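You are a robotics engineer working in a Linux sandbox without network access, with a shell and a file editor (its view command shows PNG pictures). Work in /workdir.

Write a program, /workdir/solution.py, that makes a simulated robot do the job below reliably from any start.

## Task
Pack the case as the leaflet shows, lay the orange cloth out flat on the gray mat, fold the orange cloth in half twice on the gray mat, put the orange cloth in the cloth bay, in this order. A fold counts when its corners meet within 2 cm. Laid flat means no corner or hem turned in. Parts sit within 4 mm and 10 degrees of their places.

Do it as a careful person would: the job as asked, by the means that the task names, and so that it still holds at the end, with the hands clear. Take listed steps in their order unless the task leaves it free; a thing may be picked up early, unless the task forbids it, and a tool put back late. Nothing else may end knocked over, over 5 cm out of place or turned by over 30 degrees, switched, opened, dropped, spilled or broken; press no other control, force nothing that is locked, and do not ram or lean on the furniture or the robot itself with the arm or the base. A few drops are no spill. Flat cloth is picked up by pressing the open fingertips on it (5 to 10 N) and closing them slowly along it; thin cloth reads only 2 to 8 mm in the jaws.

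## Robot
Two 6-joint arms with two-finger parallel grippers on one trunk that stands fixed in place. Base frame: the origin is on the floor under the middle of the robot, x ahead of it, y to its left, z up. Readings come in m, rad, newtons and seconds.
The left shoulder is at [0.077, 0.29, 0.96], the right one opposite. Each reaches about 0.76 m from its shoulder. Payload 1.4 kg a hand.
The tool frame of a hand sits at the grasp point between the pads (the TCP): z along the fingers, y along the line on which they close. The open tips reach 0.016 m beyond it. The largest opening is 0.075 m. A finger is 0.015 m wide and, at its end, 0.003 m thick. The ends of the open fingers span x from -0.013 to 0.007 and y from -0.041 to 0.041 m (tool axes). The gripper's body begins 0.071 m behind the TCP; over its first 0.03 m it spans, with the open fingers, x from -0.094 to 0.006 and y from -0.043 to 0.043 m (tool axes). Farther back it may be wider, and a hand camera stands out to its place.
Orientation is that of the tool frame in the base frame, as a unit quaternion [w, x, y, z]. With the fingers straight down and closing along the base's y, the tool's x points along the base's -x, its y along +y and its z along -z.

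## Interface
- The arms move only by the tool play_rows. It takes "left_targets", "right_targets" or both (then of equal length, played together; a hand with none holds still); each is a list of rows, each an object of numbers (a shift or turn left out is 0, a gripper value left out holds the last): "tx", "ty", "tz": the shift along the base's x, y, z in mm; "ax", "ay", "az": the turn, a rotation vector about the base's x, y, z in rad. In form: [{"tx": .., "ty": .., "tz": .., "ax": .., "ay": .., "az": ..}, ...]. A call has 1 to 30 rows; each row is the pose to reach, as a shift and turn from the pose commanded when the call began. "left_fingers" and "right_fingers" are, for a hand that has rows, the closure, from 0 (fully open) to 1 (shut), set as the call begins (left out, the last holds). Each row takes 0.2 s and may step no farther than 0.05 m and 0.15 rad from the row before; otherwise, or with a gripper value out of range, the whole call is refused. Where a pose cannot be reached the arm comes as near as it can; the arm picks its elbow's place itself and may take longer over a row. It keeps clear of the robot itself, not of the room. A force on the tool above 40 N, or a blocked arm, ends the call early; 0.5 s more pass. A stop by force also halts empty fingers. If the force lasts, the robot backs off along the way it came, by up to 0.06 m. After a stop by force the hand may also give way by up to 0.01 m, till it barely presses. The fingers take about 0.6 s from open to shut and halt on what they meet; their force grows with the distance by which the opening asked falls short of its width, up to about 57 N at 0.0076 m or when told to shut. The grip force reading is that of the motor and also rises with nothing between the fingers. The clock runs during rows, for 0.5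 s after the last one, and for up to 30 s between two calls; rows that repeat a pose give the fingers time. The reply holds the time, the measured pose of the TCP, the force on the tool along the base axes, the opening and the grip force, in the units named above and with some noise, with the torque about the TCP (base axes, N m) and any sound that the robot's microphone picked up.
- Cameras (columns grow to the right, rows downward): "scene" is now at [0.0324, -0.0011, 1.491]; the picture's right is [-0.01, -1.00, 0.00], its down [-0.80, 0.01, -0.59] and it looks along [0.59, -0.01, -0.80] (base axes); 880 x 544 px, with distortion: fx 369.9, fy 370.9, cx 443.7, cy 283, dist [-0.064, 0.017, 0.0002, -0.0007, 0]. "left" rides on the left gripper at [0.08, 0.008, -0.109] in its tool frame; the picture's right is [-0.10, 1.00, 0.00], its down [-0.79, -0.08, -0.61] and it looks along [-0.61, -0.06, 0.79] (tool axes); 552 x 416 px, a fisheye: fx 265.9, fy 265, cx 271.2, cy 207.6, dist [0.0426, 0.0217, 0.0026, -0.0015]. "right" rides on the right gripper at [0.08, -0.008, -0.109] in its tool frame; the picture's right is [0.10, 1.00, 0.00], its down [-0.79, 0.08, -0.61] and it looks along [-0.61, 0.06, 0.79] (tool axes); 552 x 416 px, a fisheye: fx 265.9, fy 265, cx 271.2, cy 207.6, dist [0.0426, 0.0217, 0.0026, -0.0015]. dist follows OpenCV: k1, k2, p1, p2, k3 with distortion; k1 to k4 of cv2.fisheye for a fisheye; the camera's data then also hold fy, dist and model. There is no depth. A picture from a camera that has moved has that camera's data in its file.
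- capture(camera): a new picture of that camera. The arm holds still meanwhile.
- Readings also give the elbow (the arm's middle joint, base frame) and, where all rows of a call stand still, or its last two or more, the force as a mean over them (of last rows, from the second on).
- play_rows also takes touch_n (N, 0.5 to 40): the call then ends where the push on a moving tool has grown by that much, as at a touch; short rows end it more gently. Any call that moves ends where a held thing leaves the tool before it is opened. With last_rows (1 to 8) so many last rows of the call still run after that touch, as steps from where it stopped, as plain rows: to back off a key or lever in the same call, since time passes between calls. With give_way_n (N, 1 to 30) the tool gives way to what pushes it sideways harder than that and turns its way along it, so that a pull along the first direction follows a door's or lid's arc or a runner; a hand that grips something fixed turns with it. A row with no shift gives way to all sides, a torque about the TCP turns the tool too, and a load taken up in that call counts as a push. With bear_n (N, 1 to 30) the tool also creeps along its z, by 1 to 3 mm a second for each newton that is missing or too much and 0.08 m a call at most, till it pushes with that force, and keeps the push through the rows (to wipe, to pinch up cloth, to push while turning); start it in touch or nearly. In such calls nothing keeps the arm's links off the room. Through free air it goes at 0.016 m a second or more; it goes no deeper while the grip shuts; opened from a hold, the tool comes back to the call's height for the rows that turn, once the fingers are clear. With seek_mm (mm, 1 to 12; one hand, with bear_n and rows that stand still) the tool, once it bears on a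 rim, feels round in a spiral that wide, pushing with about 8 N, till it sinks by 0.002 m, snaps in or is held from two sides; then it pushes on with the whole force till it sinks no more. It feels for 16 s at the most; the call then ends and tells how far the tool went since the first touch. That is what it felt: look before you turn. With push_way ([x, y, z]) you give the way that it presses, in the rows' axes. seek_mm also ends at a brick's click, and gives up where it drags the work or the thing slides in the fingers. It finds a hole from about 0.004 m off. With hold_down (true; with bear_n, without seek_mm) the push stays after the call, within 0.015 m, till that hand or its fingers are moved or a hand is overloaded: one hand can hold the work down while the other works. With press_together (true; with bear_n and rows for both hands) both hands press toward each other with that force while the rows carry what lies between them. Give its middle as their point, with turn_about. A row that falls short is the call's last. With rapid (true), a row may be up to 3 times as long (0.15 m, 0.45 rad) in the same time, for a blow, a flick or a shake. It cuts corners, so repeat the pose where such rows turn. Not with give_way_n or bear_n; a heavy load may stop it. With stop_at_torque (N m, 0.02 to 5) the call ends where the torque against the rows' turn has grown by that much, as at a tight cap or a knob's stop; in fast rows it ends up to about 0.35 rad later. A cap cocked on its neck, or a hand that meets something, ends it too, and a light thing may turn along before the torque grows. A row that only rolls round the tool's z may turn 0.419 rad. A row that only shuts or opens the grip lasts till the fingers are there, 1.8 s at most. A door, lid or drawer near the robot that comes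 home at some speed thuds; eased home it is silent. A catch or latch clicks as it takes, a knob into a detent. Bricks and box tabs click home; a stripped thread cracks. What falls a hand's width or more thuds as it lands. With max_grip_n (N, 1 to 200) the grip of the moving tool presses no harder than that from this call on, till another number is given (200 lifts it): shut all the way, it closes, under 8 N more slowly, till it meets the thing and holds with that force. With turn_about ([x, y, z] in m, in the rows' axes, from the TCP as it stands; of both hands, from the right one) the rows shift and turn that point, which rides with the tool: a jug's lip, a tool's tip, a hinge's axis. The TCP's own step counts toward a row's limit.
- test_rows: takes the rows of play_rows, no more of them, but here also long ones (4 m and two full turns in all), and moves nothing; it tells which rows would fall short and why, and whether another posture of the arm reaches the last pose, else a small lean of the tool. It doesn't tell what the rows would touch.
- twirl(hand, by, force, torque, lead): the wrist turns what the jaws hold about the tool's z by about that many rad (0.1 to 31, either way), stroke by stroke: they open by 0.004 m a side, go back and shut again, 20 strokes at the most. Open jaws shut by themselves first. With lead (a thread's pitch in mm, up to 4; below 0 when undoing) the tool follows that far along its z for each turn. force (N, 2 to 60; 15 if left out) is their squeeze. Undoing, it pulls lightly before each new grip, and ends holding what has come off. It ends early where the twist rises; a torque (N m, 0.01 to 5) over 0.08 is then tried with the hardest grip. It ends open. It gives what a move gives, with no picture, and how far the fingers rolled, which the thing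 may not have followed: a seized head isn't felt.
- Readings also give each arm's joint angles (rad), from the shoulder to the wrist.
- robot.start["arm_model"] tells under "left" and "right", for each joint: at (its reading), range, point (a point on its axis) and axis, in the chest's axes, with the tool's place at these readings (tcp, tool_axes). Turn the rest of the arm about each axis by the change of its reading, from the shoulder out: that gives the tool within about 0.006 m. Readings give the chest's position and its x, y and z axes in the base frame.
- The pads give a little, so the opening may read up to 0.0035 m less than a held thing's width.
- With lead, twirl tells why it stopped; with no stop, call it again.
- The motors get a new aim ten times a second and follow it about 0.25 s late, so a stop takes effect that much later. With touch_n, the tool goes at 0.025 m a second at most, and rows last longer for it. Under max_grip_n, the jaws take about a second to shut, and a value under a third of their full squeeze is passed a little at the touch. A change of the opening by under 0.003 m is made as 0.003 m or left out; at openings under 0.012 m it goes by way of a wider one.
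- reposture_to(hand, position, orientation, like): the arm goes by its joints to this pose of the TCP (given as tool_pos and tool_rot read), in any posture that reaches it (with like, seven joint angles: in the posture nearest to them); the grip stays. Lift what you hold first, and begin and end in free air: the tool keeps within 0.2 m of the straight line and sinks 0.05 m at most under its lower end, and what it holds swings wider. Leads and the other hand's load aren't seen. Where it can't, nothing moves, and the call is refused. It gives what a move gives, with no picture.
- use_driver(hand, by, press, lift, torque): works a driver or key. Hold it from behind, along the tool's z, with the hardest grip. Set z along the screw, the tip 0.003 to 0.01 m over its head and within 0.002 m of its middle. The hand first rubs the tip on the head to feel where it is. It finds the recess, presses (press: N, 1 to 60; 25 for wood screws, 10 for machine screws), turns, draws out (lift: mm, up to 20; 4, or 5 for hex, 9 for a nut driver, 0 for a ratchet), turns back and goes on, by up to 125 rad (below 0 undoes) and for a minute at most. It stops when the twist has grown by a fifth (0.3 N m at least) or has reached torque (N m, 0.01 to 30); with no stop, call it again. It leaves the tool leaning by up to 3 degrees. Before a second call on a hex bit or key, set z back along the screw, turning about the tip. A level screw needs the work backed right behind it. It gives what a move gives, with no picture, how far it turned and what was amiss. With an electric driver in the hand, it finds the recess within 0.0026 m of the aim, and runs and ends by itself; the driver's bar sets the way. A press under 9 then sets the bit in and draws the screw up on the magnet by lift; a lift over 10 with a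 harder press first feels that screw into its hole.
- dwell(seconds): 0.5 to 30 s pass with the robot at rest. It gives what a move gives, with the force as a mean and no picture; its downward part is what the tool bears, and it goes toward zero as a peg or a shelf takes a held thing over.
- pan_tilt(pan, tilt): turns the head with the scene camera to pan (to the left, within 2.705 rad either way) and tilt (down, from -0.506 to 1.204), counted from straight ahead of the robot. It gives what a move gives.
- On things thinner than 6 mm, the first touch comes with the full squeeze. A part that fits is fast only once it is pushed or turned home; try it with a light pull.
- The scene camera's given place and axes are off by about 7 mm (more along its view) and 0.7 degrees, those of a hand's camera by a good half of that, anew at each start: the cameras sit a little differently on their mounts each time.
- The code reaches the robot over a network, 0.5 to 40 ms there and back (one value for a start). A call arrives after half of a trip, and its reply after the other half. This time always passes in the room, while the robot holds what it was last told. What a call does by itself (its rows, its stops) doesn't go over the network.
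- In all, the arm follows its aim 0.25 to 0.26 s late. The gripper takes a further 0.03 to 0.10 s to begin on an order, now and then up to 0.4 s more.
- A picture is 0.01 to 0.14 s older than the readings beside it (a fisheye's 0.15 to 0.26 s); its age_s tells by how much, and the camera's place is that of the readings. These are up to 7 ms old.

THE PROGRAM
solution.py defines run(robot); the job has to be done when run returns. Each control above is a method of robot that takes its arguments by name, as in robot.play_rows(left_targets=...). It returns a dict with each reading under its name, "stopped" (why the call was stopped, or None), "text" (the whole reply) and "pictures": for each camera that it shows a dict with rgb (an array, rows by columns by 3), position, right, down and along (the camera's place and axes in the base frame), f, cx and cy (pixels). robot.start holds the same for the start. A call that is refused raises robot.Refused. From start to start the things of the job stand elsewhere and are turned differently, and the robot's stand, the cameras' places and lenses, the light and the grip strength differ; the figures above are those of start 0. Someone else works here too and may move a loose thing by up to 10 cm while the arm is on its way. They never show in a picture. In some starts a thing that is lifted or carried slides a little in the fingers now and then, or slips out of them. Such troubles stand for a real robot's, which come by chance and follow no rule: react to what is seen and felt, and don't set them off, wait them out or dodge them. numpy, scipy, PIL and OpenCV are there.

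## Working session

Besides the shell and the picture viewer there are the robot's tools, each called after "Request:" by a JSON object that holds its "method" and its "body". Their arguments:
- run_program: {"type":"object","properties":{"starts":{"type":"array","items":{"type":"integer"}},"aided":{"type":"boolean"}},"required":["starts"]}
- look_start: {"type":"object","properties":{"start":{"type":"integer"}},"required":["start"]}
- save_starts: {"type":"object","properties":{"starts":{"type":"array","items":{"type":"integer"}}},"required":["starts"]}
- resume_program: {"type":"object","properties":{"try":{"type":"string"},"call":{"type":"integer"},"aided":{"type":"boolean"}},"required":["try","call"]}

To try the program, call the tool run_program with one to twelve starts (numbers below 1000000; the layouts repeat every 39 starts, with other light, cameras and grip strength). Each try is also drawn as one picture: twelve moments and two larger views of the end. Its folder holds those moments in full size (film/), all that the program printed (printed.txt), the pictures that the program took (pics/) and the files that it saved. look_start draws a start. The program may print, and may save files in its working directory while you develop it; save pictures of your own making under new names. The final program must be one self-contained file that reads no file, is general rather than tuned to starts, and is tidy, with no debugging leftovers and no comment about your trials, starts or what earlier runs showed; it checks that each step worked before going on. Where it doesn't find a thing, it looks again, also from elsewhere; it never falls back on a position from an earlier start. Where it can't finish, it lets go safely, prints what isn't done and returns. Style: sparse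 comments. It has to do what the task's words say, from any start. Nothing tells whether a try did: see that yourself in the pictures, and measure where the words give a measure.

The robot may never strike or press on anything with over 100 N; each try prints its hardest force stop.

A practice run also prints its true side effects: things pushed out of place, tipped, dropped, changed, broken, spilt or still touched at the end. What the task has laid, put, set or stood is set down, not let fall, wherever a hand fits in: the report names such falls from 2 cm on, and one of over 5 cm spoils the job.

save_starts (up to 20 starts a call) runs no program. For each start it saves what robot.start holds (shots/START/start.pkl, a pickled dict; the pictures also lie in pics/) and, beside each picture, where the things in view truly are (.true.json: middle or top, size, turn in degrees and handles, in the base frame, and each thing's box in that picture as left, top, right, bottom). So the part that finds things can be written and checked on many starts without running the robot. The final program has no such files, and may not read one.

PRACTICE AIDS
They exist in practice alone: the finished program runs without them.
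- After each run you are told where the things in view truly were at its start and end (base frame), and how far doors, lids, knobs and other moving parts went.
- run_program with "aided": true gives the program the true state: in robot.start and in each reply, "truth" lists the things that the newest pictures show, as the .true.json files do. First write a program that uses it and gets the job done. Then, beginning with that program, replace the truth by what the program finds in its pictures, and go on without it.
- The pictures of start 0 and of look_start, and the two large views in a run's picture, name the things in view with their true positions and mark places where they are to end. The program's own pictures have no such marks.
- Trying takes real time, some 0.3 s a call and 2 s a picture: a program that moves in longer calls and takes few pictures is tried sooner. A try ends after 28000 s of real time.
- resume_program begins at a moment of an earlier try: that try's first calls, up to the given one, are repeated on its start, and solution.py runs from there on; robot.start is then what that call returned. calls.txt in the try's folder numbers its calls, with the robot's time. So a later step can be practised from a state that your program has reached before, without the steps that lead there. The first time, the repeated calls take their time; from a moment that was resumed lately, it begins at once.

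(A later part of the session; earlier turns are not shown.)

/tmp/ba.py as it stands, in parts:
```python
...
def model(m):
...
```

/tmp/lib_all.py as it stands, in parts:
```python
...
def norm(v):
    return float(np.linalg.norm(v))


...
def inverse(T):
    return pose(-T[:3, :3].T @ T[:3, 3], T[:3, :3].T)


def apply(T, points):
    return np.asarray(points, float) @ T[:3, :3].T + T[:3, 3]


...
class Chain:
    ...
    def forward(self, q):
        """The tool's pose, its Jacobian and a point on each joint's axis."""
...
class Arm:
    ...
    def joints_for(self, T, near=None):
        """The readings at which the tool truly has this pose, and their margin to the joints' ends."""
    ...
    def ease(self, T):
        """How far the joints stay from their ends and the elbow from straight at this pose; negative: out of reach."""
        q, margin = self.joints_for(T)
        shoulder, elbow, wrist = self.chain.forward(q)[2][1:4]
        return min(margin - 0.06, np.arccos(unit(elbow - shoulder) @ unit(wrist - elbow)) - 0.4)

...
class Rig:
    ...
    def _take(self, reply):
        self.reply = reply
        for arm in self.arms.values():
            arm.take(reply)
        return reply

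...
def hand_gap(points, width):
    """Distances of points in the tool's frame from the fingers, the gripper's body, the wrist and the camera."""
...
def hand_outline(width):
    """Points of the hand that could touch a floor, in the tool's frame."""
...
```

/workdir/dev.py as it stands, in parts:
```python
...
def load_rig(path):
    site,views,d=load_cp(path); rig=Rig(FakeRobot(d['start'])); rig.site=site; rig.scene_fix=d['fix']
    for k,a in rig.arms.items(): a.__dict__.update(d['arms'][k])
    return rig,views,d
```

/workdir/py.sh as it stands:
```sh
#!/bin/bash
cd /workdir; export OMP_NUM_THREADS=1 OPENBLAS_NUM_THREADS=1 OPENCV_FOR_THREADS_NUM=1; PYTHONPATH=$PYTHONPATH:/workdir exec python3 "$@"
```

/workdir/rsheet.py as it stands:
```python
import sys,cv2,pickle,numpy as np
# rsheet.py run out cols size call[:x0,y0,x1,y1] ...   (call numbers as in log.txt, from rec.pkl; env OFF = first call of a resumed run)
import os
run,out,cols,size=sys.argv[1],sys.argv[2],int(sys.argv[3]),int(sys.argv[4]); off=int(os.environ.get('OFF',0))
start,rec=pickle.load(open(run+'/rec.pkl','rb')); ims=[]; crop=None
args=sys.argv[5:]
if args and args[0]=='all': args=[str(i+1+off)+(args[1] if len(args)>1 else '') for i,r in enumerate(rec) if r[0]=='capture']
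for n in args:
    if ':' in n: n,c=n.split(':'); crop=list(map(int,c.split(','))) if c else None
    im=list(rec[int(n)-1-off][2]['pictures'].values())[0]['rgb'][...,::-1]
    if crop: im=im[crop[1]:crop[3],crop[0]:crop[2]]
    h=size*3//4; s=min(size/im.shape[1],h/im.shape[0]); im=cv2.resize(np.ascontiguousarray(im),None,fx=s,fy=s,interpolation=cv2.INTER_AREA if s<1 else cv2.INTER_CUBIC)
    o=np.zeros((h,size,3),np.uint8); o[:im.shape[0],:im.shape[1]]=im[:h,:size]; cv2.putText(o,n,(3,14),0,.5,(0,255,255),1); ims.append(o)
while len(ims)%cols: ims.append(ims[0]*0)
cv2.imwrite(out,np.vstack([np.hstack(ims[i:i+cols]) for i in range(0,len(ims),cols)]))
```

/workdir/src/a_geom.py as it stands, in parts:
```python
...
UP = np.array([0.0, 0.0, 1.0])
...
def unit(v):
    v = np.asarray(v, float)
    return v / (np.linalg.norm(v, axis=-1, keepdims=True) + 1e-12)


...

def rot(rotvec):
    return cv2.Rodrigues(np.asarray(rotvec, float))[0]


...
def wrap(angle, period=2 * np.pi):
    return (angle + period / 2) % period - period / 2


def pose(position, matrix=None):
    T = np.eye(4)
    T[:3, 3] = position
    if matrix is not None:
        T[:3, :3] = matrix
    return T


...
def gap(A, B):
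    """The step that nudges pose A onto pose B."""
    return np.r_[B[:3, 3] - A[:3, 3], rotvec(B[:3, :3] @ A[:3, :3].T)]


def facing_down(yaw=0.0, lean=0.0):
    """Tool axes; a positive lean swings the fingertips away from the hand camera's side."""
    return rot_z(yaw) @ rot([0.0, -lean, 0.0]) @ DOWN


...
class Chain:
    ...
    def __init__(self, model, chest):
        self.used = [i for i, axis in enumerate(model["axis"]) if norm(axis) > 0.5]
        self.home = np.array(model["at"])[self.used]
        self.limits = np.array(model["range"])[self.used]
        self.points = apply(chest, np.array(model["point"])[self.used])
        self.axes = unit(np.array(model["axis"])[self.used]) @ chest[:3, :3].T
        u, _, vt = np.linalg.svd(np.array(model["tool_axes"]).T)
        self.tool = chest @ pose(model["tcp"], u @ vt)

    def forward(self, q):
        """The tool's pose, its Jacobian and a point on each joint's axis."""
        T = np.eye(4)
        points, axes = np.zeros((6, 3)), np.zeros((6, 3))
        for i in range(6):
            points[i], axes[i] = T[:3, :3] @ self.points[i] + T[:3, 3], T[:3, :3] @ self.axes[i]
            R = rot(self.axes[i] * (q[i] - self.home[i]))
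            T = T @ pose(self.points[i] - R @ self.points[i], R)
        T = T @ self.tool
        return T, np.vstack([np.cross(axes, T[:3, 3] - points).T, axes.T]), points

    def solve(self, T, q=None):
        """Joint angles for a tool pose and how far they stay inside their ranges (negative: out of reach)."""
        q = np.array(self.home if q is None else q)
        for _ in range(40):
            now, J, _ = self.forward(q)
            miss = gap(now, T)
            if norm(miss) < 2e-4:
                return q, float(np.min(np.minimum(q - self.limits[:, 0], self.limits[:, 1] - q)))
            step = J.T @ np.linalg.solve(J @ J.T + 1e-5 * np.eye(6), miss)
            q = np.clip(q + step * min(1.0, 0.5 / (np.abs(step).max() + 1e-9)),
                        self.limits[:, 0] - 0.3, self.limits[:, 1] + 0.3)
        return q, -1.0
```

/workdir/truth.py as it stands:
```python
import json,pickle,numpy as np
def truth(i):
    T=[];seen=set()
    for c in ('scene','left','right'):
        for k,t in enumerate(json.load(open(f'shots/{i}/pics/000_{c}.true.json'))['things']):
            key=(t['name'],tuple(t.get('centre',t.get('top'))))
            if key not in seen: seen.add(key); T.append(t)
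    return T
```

```bash
cd /workdir && cat > /tmp/pr.py <<'EOF'
from dev import *
import re
out=pickle.load(open('runs/013_start11/probe.pkl','rb'))
st,rec=pickle.load(open('runs/013_start11/rec.pkl','rb'))
rig,_,d=load_rig('runs/008_start11/cp_cal.pkl'); rig._take(rec[3][2])
def box(lo,hi,n=5):
    g=np.stack(np.meshgrid(*[np.linspace(a,b,n) for a,b in zip(lo,hi)]),-1).reshape(-1,3); return g
H=np.vstack([hand_outline(0.075),box((-0.094,-0.05,-0.135),(0.006,0.05,-0.068),7),[(-0.044+0.04*np.cos(a),0.04*np.sin(a),z) for a in np.arange(0,6.28,0.5) for z in np.arange(-0.26,-0.1,0.02)]])
G=[];free=[]
for routes,t in out[:110]:
  for side,o in (('left',rig.right),('right',rig.left)):
    m=re.search(side+r' hand would fall short: row ([\d, ]+)\(row \d+: ([^;]*); short by ([\d.]+)',t)
    gaps=np.array([hand_gap(apply(inverse(o.read)@T,H),0.075).min() for T in routes[side]])
    if not m: free.append(gaps.min()); continue
    if 'other arm' not in m[2]: continue
    k=int(m[1].split(',')[0])-1; g=hand_gap(apply(inverse(o.read)@routes[side][k],H),0.075)
    print(side,'row',k+1,'gap %.3f'%g.min(),H[g.argmin()].round(3),apply(inverse(o.read)@routes[side][k],H[g.argmin()]).round(3),m[3],m[1][:30])
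print(np.sort(free)[:30].round(3))
print('body')
for routes,t in out[110:]:
  for side in routes:
    m=re.search(side+r' hand would fall short: row ([\d, ]+)\(row \d+: ([^;]*); short by ([\d.]+)',t)
    if routes[side][0][0,3]<0.35: continue
    if not m: print('none',routes[side][-1][:3,3]); continue
    T=routes[side][int(m[1].split(',')[0])-1]; cam=apply(T,(0.086,0,-0.116))
    print(m[1][:3],m[2][-12:],m[3],'tcp',T[:3,3].round(3),'cam',cam.round(3),'yaw %.2f lean %.2f'%(np.arctan2(-T[0,1],T[1,1]),np.arccos(-T[2,2])),'dist %.3f'%np.hypot(max(cam[0]-0.16,0),max(cam[2]-0.858,0.82-cam[2],0)))
EOF
./py.sh /tmp/pr.py | cut -c1-150 | awk 'NR<=25 || /^\[/ || f{print} /^body/{f=1}' | head -70
```

```text
left row 21 gap 0.140 [ 0.006 -0.066 -0.078] [-0.037  0.219 -0.097] 0.003 21 
left row 29 gap 0.076 [-0.052 -0.039 -0.26 ] [-0.062  0.15  -0.08 ] 0.006 29 
right row 21 gap 0.215 [-0.041  0.04  -0.26 ] [-0.042 -0.305 -0.081] 0.004 21 
left row 29 gap 0.138 [-0.094 -0.066 -0.078] [ 0.019  0.216 -0.065] 0.004 29 
left row 18 gap 0.153 [-0.033 -0.038 -0.26 ] [-0.067  0.233 -0.066] 0.004 18 
right row 22 gap 0.134 [-0.094 -0.05  -0.102] [-0.05  -0.178  0.057] 0.005 22 
left row 19 gap 0.107 [-0.094 -0.066 -0.078] [-0.013  0.141  0.073] 0.004 19 
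right row 24 gap 0.079 [-0.094  0.017 -0.068] [ 0.04  -0.14  -0.051] 0.004 24 
left row 22 gap 0.161 [-0.052 -0.039 -0.26 ] [-0.071  0.244 -0.078] 0.005 22 
left row 30 gap 0.097 [-0.094 -0.066 -0.078] [0.007 0.13  0.07 ] 0.004 30 
right row 14 gap 0.065 [-0.061  0.036 -0.26 ] [ 0.042 -0.126 -0.079] 0.004 14 
left row 27 gap 0.177 [-0.094 -0.066 -0.078] [-0.084  0.216  0.073] 0.005 27 
left row 16 gap 0.199 [-0.094 -0.066 -0.078] [-0.013  0.247  0.088] 0.005 16 
left row 20 gap 0.129 [-0.094 -0.066 -0.078] [-0.119  0.135  0.065] 0.004 20 
left row 20 gap 0.161 [-0.052 -0.039 -0.26 ] [-0.017  0.245 -0.079] 0.006 20 
right row 23 gap 0.099 [-0.094  0.066 -0.078] [-0.033 -0.173 -0.06 ] 0.005 23 
left row 21 gap 0.125 [ 0.103 -0.02  -0.116] [0.024 0.164 0.069] 0.004 21 
left row 20 gap 0.162 [ 0.006 -0.061 -0.052] [ 0.018  0.244 -0.096] 0.003 20 
left row 19 gap 0.157 [-0.094 -0.066 -0.078] [-0.062  0.191  0.085] 0.005 19 
left row 21 gap 0.188 [-0.094 -0.05  -0.135] [-0.105  0.272 -0.069] 0.004 21 
right row 25 gap 0.015 [-0.094  0.066 -0.078] [ 0.017 -0.074 -0.064] 0.005 25 
right row 13 gap 0.098 [-0.094  0.05  -0.135] [-0.007 -0.149  0.025] 0.005 13 
right row 16 gap 0.087 [ 0.006  0.05  -0.135] [ 0.022 -0.132  0.04 ] 0.005 16 
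left row 23 gap 0.118 [-0.094 -0.066 -0.078] [-0.069  0.193 -0.055] 0.003 23 
right row 18 gap 0.116 [-0.094  0.    -0.079] [ 0.032 -0.151  0.068] 0.006 18 
[0.008 0.012 0.014 0.02  0.027 0.035 0.037 0.041 0.044 0.045 0.045 0.046 0.046 0.046 0.048 0.048 0.05  0.051 0.053 0.053 0.055 0.056 0.056 0.06  0.061
8,  robot's body 0.011 tcp [ 0.31  -0.008  0.765] cam [ 0.17  -0.02   0.797] yaw 0.08 lean 0.71 dist 0.025
20, robot's body 0.008 tcp [ 0.19  -0.033  0.85 ] cam [0.075 0.035 0.906] yaw -0.54 lean 0.54 dist 0.048
17, robot's body 0.011 tcp [0.22  0.019 0.765] cam [ 0.248 -0.118  0.8  ] yaw 1.77 lean 0.69 dist 0.090
20, robot's body 0.006 tcp [ 0.19  -0.065  0.85 ] cam [ 0.06  -0.009  0.878] yaw -0.41 lean 0.74 dist 0.020
21, robot's body 0.009 tcp [ 0.18 -0.07  0.85] cam [ 0.055 -0.111  0.91 ] yaw 0.32 lean 0.51 dist 0.052
22, robot's body 0.012 tcp [0.17  0.029 0.85 ] cam [0.072 0.009 0.954] yaw 0.19 lean 0.13 dist 0.096
19, robot's body 0.012 tcp [0.2   0.007 0.85 ] cam [ 0.178 -0.133  0.877] yaw 1.41 lean 0.74 dist 0.026
none [0.09   0.0521 1.05  ]
16, robot's body 0.005 tcp [ 0.23  -0.036  0.765] cam [ 0.271 -0.167  0.81 ] yaw 1.87 lean 0.62 dist 0.111
19, robot's body 0.009 tcp [0.2   0.096 0.85 ] cam [0.218 0.21  0.937] yaw -1.73 lean 0.29 dist 0.098
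8,  robot's body 0.012 tcp [0.31  0.052 0.765] cam [0.169 0.055 0.798] yaw -0.02 lean 0.70 dist 0.024
19, robot's body 0.01 tcp [ 0.2   -0.077  0.85 ] cam [0.187 0.033 0.942] yaw -1.45 lean 0.24 dist 0.088
11, robot's body 0.005 tcp [0.28  0.145 0.765] cam [0.171 0.056 0.797] yaw 0.69 lean 0.71 dist 0.025
16, robot's body 0.005 tcp [ 0.23  -0.08   0.765] cam [0.249 0.047 0.832] yaw -1.72 lean 0.45 dist 0.089
none [0.09   0.0343 1.05  ]
20, robot's body 0.007 tcp [0.19  0.072 0.85 ] cam [0.077 0.139 0.911] yaw -0.54 lean 0.50 dist 0.053
11, robot's body 0.01 tcp [0.28  0.145 0.765] cam [0.169 0.107 0.85 ] yaw 0.33 lean 0.31 dist 0.009
19, robot's body 0.009 tcp [ 0.2   -0.033  0.85 ] cam [0.204 0.087 0.93 ] yaw -1.60 lean 0.34 dist 0.084
19, robot's body 0.01 tcp [0.2   0.067 0.85 ] cam [ 0.194 -0.066  0.907] yaw 1.52 lean 0.53 dist 0.059
11, robot's body 0.006 tcp [ 0.28  -0.017  0.765] cam [0.171 0.009 0.856] yaw -0.24 lean 0.25 dist 0.011
15, robot's body 0.007 tcp [0.24  0.031 0.765] cam [ 0.169 -0.059  0.852] yaw 0.90 lean 0.29 dist 0.009
19, robot's body 0.006 tcp [0.2   0.048 0.85 ] cam [0.155 0.129 0.961] yaw -1.07 lean 0.06 dist 0.103
16, robot's body 0.009 tcp [ 0.23  -0.079  0.765] cam [ 0.161 -0.162  0.861] yaw 0.88 lean 0.21 dist 0.003
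17, robot's body 0.01 tcp [ 0.22  -0.013  0.765] cam [0.205 0.096 0.859] yaw -1.44 lean 0.22 dist 0.045
17, robot's body 0.012 tcp [0.22  0.063 0.765] cam [ 0.2   -0.055  0.846] yaw 1.40 lean 0.34 dist 0.040
19, robot's body 0.005 tcp [ 0.2   -0.041  0.85 ] cam [0.14  0.045 0.95 ] yaw -0.96 lean 0.17 dist 0.092
19, robot's body 0.008 tcp [ 0.2   -0.036  0.85 ] cam [ 0.14  -0.137  0.933] yaw 1.04 lean 0.32 dist 0.075
17, robot's body 0.01 tcp [ 0.22  -0.01   0.765] cam [0.234 0.131 0.795] yaw -1.67 lean 0.72 dist 0.078
16, robot's body 0.003 tcp [ 0.23  -0.026  0.765] cam [ 0.174 -0.137  0.839] yaw 1.10 lean 0.40 dist 0.014
15, robot's body 0.012 tcp [0.24  0.1   0.765] cam [0.285 0.203 0.855] yaw -1.98 lean 0.26 dist 0.125
22, robot's body 0.012 tcp [ 0.17 -0.02  0.85] cam [ 0.051 -0.043  0.928] yaw 0.19 lean 0.36 dist 0.070
10, robot's body 0.005 tcp [0.29  0.038 0.765] cam [0.176 0.103 0.826] yaw -0.52 lean 0.50 dist 0.016
15, robot's body 0.004 tcp [0.24  0.129 0.765] cam [0.17  0.014 0.817] yaw 1.02 lean 0.57 dist 0.010
17, robot's body 0.011 tcp [ 0.22  -0.009  0.765] cam [0.206 0.127 0.81 ] yaw -1.47 lean 0.61 dist 0.047
19, robot's body 0.004 tcp [ 0.2   -0.097  0.85 ] cam [ 0.108 -0.191  0.909] yaw 0.80 lean 0.51 dist 0.051
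19, robot's body 0.011 tcp [ 0.2  -0.1   0.85] cam [0.183 0.036 0.896] yaw -1.44 lean 0.61 dist 0.044
20, robot's body 0.008 tcp [0.19  0.034 0.765] cam [0.105 0.07  0.876] yaw -0.41 lean 0.06 dist 0.018
29, robot's body 0.011 tcp [ 0.1   -0.077  1.05 ] cam [-0.015  0.004  1.084] yaw -0.62 lean 0.69 dist 0.226
none [ 0.09   -0.0469  1.05  ]
13, robot's body 0.007 tcp [0.26  0.039 0.765] cam [0.167 0.098 0.859] yaw -0.56 lean 0.23 dist 0.007
16, robot's body 0.004 tcp [0.23  0.124 0.765] cam [ 0.212 -0.016  0.796] yaw 1.44 lean 0.72 dist 0.057
14, robot's body 0.009 tcp [ 0.25  -0.036  0.765] cam [0.288 0.046 0.877] yaw -2.00 lean 0.04 dist 0.129
20, robot's body 0.005 tcp [ 0.19  -0.094  0.85 ] cam [ 0.107 -0.152  0.954] yaw 0.61 lean 0.13 dist 0.096
16, robot's body 0.008 tcp [0.23  0.028 0.765] cam [0.253 0.151 0.837] yaw -1.75 lean 0.41 dist 0.093
```

```bash
cd /workdir && cat > /tmp/pr2.py <<'EOF'
from dev import *
import re
def box(lo,hi,n=5):
    g=np.stack(np.meshgrid(*[np.linspace(a,b,n) for a,b in zip(lo,hi)]),-1).reshape(-1,3); return g
def seg(a,b): return a+(b-a)*np.linspace(0,1,20)[:,None]
for s in (7,33,11,1):
    st,rec=pickle.load(open('runs/012_start%d/rec.pkl'%s,'rb'))
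    rig,_,d=load_rig('runs/008_start%d/cp_cal.pkl'%s)
    for c,(n,k,r) in enumerate(rec):
        if n!='play_rows': continue
        rig._take(r); L,R=rig.left,rig.right
        H=np.vstack([hand_outline(R.width),box((-0.094,-0.05,-0.135),(0.006,0.05,-0.068),7),[(-0.044+0.04*np.cos(a),0.04*np.sin(a),z) for a in np.arange(0,6.28,0.5) for z in np.arange(-0.26,-0.1,0.02)]])
        g=hand_gap(apply(inverse(L.read)@R.read,H),L.width); gt=hand_gap(apply(inverse(L.T)@R.T,H),L.width)
        PL,PR=L.chain.forward(L.q)[2],R.chain.forward(R.q)[2]
        dl=np.linalg.norm(np.vstack([seg(PL[2],PL[3]),seg(PL[3],PL[4])])[:,None]-np.vstack([seg(PR[2],PR[3]),seg(PR[3],PR[4])])[None],axis=2).min()
        flag='OTHER' if 'other arm' in r['text'] else ''
        if flag or g.min()<0.09: print(s,c+1,flag,'gap read %.3f true %.3f'%(g.min(),gt.min()),H[g.argmin()].round(3),'links %.3f'%dl, 'wrists %.3f'%norm(PL[3]-PR[3]), re.findall(r'\(row[^)]*\)',r['text'])[:1])
EOF
./py.sh /tmp/pr2.py | cut -c1-190
```

```text
7 5  gap read -0.006 true 0.002 [-0.094 -0.017 -0.068] links 0.097 wrists 0.134 []
7 6 OTHER gap read -0.008 true 0.001 [-0.094 -0.017 -0.068] links 0.095 wrists 0.132 ['(row 1: the arm would meet the other arm; short by 0.011 m and 0.035 rad)']
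7 9 OTHER gap read -0.007 true -0.004 [-0.094  0.    -0.068] links 0.092 wrists 0.126 ['(row 2: the arm would meet the other arm; short by 0.015 m and 0.0 rad)']
7 10 OTHER gap read -0.009 true -0.003 [-0.094  0.    -0.068] links 0.091 wrists 0.124 ['(row 1: the arm would meet the other arm; short by 0.038 m and 0.0 rad)']
7 13  gap read -0.010 true -0.004 [-0.094  0.    -0.068] links 0.090 wrists 0.123 []
7 16 OTHER gap read -0.010 true -0.003 [-0.094  0.    -0.068] links 0.090 wrists 0.123 ['(row 1: the arm would meet the other arm; short by 0.021 m and 0.035 rad)']
7 18 OTHER gap read -0.009 true -0.003 [-0.094  0.    -0.068] links 0.091 wrists 0.123 ['(row 1: the arm would meet the other arm; short by 0.01 m and 0.035 rad)']
7 22  gap read -0.009 true -0.003 [-0.094  0.    -0.068] links 0.091 wrists 0.124 []
7 25 OTHER gap read -0.010 true -0.002 [-0.094  0.    -0.068] links 0.092 wrists 0.125 ['(row 1: the arm would meet the other arm; short by 0.012 m and 0.07 rad)']
7 34  gap read -0.014 true -0.017 [-0.094  0.017 -0.068] links 0.104 wrists 0.171 []
7 35 OTHER gap read -0.016 true -0.013 [-0.061  0.017 -0.102] links 0.118 wrists 0.163 []
7 38  gap read -0.014 true -0.012 [-0.077  0.017 -0.102] links 0.120 wrists 0.163 []
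7 41 OTHER gap read -0.016 true -0.015 [-0.094  0.017 -0.102] links 0.122 wrists 0.162 ['(row 1: the arm would meet the other arm; short by 0.012 m and 0.035 rad)']
7 45  gap read -0.015 true -0.015 [-0.094  0.017 -0.102] links 0.121 wrists 0.163 []
7 48  gap read -0.018 true -0.013 [-0.094  0.017 -0.09 ] links 0.116 wrists 0.187 []
33 6  gap read 0.060 true 0.055 [-0.094  0.017 -0.068] links 0.187 wrists 0.227 []
33 9  gap read 0.046 true 0.042 [-0.094  0.017 -0.068] links 0.174 wrists 0.213 []
33 10  gap read 0.046 true 0.041 [-0.094  0.017 -0.068] links 0.173 wrists 0.212 ["(row 3: the arm would meet the robot's body; short by 0.007 m and 0.017 rad)"]
33 13  gap read 0.045 true 0.041 [-0.094  0.017 -0.068] links 0.173 wrists 0.213 []
33 30 OTHER gap read 0.043 true 0.043 [-0.094  0.05  -0.09 ] links 0.112 wrists 0.162 ['(row 26: the arm would meet the other arm; short by 0.007 m and 0.017 rad)']
33 33 OTHER gap read 0.046 true 0.047 [-0.094  0.05  -0.068] links 0.113 wrists 0.164 ['(row 1: the arm would meet the other arm; short by 0.034 m and 0.052 rad)']
33 34 OTHER gap read 0.052 true 0.050 [-0.094  0.05  -0.068] links 0.118 wrists 0.167 ['(row 1: the arm would meet the other arm; short by 0.031 m and 0.017 rad)']
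33 37  gap read 0.052 true 0.050 [-0.094  0.05  -0.068] links 0.118 wrists 0.167 []
33 40  gap read 0.048 true 0.043 [-0.094  0.05  -0.068] links 0.122 wrists 0.167 ['(row 8: joint 4 at its end (1 is at the shoulder)']
33 44  gap read 0.048 true 0.043 [-0.094  0.05  -0.068] links 0.122 wrists 0.167 []
33 47  gap read 0.047 true 0.042 [-0.094  0.05  -0.079] links 0.115 wrists 0.159 ['(row 1: joint 4 at its end (1 is at the shoulder)']
11 5 OTHER gap read -0.001 true -0.000 [-0.094  0.04  -0.07 ] links 0.090 wrists 0.130 ['(row 29: the arm would meet the other arm; short by 0.026 m and 0.087 rad)']
11 6 OTHER gap read -0.001 true -0.000 [-0.094  0.04  -0.07 ] links 0.090 wrists 0.129 ['(row 1: the arm would meet the other arm; short by 0.028 m and 0.087 rad)']
11 9 OTHER gap read -0.001 true -0.000 [-0.094  0.04  -0.07 ] links 0.091 wrists 0.130 ['(row 1: the arm would meet the other arm; short by 0.024 m and 0.017 rad)']
11 10 OTHER gap read 0.000 true 0.000 [-0.094  0.033 -0.09 ] links 0.091 wrists 0.130 ['(row 1: the arm would meet the other arm; short by 0.039 m and 0.017 rad)']
11 13  gap read 0.000 true 0.003 [-0.094  0.04  -0.07 ] links 0.091 wrists 0.130 []
11 16 OTHER gap read -0.001 true 0.002 [-0.094  0.033 -0.09 ] links 0.091 wrists 0.130 ['(row 1: the arm would meet the other arm; short by 0.019 m and 0.017 rad)']
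11 18 OTHER gap read -0.002 true 0.001 [-0.094  0.033 -0.09 ] links 0.089 wrists 0.126 ['(row 1: the arm would meet the other arm; short by 0.02 m and 0.07 rad)']
11 22  gap read -0.003 true -0.002 [-0.094  0.04  -0.07 ] links 0.089 wrists 0.125 []
11 25 OTHER gap read -0.002 true -0.000 [-0.094  0.04  -0.07 ] links 0.090 wrists 0.124 ['(row 1: the arm would meet the other arm; short by 0.01 m and 0.0 rad)']
1 5  gap read 0.057 true 0.069 [-0.094  0.05  -0.068] links 0.192 wrists 0.224 []
1 6 OTHER gap read 0.008 true 0.021 [-0.094  0.05  -0.068] links 0.133 wrists 0.173 ['(row 2: the arm would meet the other arm; short by 0.009 m and 0.017 rad)']
1 9 OTHER gap read -0.006 true 0.007 [-0.094  0.05  -0.068] links 0.115 wrists 0.159 ['(row 1: the arm would meet the other arm; short by 0.024 m and 0.0 rad)']
1 10  gap read -0.013 true -0.000 [-0.094  0.033 -0.068] links 0.107 wrists 0.145 []
1 13  gap read -0.013 true -0.001 [-0.094  0.033 -0.068] links 0.107 wrists 0.145 []
1 16 OTHER gap read -0.015 true -0.003 [-0.094  0.033 -0.068] links 0.104 wrists 0.144 ['(row 2: the arm would meet the other arm; short by 0.016 m and 0.035 rad)']
1 18 OTHER gap read -0.014 true -0.002 [-0.094  0.033 -0.068] links 0.103 wrists 0.142 []
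1 22  gap read -0.015 true -0.003 [-0.094  0.033 -0.068] links 0.104 wrists 0.142 []
1 25  gap read 0.045 true 0.045 [-0.094  0.05  -0.068] links 0.175 wrists 0.255 ["(row 11: the arm would meet the robot's body; short by 0.011 m and 0.07 rad)"]
```

```bash
cd /workdir && python3 rsheet.py runs/012_start33 v/a.png 2 760 41:250,40,650,340 17:200,0,640,330 29:290,190,540,378 19:250,120,650,420
```

```text
(no output)
```

View /workdir/v/a.png

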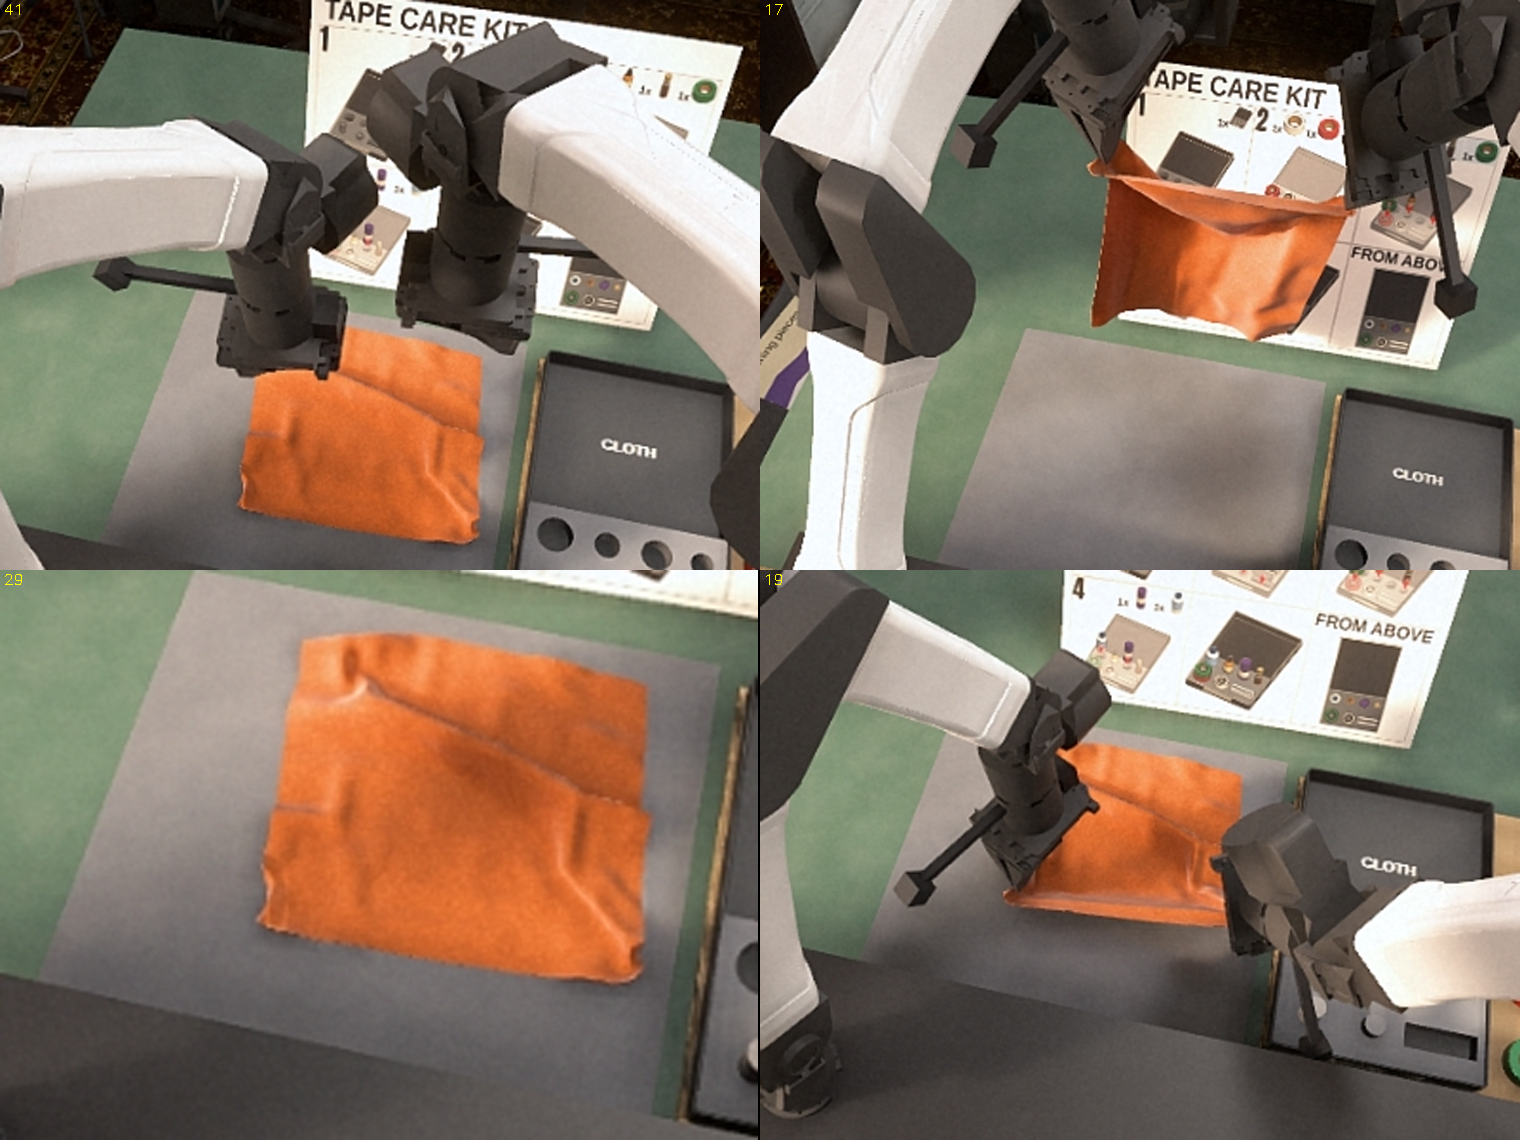

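```bash
cd /workdir && python3 - <<'EOF'
p='src/a_geom.py'; s=open(p).read()
old=s[s.index("        self.tool = chest @ pose(model"):s.index("    def forward(self, q)")]
new='''        self.tool = chest @ pose(model["tcp"], u @ vt)
        wrist = self.points[4] + self.axes[4] * ((self.points[5] - self.points[4]) @ self.axes[4])
        self.wrist = apply(inverse(self.tool), wrist)
        self.lengths = np.linalg.norm(np.diff(np.vstack([self.points[1:4], wrist]), axis=0), axis=1)
        self.zero, _, turns = self._layout(self.tool[None])
        self.signs = np.sign(np.sum(turns[0] * self.axes, 1))

    def _layout(self, T):
        """For tool poses, elbow up: the angles between the links, the joints' places and their axes."""
        x, y, z = T[:, :3, :3].transpose(2, 0, 1)
        wrist = T[:, :3, :3] @ self.wrist + T[:, :3, 3]
        out = unit((wrist - self.points[0]) * (1, 1, 0))
        side = np.cross(UP, out)
        link = unit(z - side * dot(z, side)[:, None])
        ahead = np.cross(link, side)
        offset = self.points[1] - self.points[0]
        shoulder = self.points[0] + norm(offset[:2]) * out + offset[2] * UP
        upper, lower, last = self.lengths
        span = wrist - last * link - shoulder
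        bend = np.arccos(np.clip((dot(span, span) - upper ** 2 - lower ** 2) / (2 * upper * lower), -1, 1))
        pitch = np.arctan2(dot(span, out), span[:, 2]) - np.arctan2(lower * np.sin(bend), upper + lower * np.cos(bend))
        elbow = shoulder + upper * (np.sin(pitch)[:, None] * out + np.cos(pitch)[:, None] * UP)
        angles = np.c_[np.arctan2(out[:, 1], out[:, 0]), pitch, bend,
                       np.arctan2(dot(link, out), link[:, 2]) - pitch - bend,
                       np.arcsin(np.clip(dot(z, side), -1, 1)), np.arctan2(dot(y, ahead), -dot(x, ahead))]
        return (angles, np.stack([shoulder, elbow, shoulder + span, wrist + 0.04 * ahead], 1),
                np.stack([0 * z + UP, side, side, side, ahead, z], 1))

    def postures(self, T):
        """For tool poses: elbow-up joint angles, the elbow's bend, and the shoulder, the elbow and the wrist's motors."""
        angles, joints, _ = self._layout(np.reshape(T, (-1, 4, 4)))
        middle = self.limits.mean(1)
        return middle + wrap(self.home + self.signs * (angles - self.zero) - middle), angles[:, 2], joints

'''
s=s.replace(old,new)
s=s.replace('''def rot(rotvec):''','''def dot(a, b):
    return np.sum(a * b, -1)


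def rot(rotvec):''')
open(p,'w').write(s)
EOF
cat > /tmp/ik.py <<'EOF'
from dev import *
rng=np.random.default_rng(0)
for s in (0,11):
    rig,_,d=load_rig('runs/008_start%d/cp_cal.pkl'%s)
    for a in rig.arms.values():
        print(a.chain.signs,a.chain.lengths,a.chain.wrist)
        E=[];D=[]
        for i in range(150):
            T=pose((rng.uniform(0.22,0.55),a.side*rng.uniform(-0.2,0.4),rng.uniform(0.76,1.1)),facing_down(rng.uniform(-2,2),rng.uniform(-0.3,0.7))@rot([rng.uniform(-.4,.4),0,0]))
            q,b,j=a.chain.postures(T)
            if b[0]>0.3:
                F,_,P=a.chain.forward(q[0]); E.append(np.r_[np.abs(gap(F,T)),norm(P[4]-j[0,3]),norm(P[2]-j[0,1])])
                q2,m=a.joints_for(T)
                if m>0: D.append(q2-(q[0]-a.errors[:6]))
        print(np.max(E,0),len(E)); print(np.std(D,0),np.abs(D).max(0))
        t=time.time(); a.ease(T); print(time.time()-t)
EOF
./py.sh /tmp/ik.py; grep -n "\.ease(\|\.guess(" src/*.py
```

```text
[-1.  1.  1.  1.  1. -1.] [0.264  0.2522 0.074 ] [-0.044  -0.     -0.1663]
[0.0002 0.0001 0.0001 0.     0.     0.     0.0005 0.0001] 100
[0.014  0.0112 0.0297 0.0232 0.0051 0.0153] [0.0572 0.0703 0.1284 0.0616 0.014  0.0639]
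0.0058100223541259766
[ 1.  1.  1.  1. -1.  1.] [0.264  0.2522 0.0741] [-0.044  -0.     -0.1663]
[0.     0.     0.     0.0001 0.0001 0.     0.0005 0.0001] 90
[0.0032 0.0093 0.0131 0.0084 0.006  0.004 ] [0.0125 0.0255 0.0391 0.0378 0.0198 0.0246]
0.013304710388183594
[-1.  1.  1.  1.  1. -1.] [0.264  0.2523 0.074 ] [-0.044   0.     -0.1663]
[0.     0.     0.     0.0001 0.0001 0.     0.0005 0.    ] 100
[0.0169 0.0248 0.0312 0.0207 0.0103 0.0192] [0.1021 0.0854 0.1362 0.0754 0.0542 0.1089]
0.004393577575683594
[ 1.  1.  1.  1. -1.  1.] [0.264  0.2523 0.074 ] [-0.044   0.     -0.1663]
[0.0001 0.0001 0.0001 0.0001 0.0001 0.     0.0006 0.0001] 90
[0.0253 0.0303 0.0495 0.0389 0.0125 0.0251] [0.1089 0.1522 0.199  0.142  0.0515 0.1096]
0.012382745742797852
src/c_arm.py:128:            near = self.guess(T)
src/c_arm.py:380:            if arm.ease(T) > 0.06:
src/f_plan.py:126:            ease = self.arm.ease(T)
src/f_plan.py:127:            ease = min(ease, self.arm.ease(high)) if ease > 0 else ease
src/g_pack.py:134:            path = rig.line(arm, [start if arm.ease(start) > -0.06 else lifted(arm.T, OPEN, self.load)], 0.025)
src/g_pack.py:135:            across = rig.swing(arm, end if arm.ease(end) > -0.06 else lifted(T, OPEN, self.load), start=path[-1])
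src/h_pinch.py:35:        while self.arm.ease(leant(high)) < 0.03 and high + self.lean < 1.1:
src/h_pinch.py:39:            low, high = (middle, high) if self.arm.ease(leant(middle)) < 0.03 else (low, middle)
src/h_pinch.py:53:            if room.clearance(T, opening, near)[0] > 0.006 and min(arm.ease(T), arm.ease(shifted(T, 0.03 * UP))) > 0.04:
```

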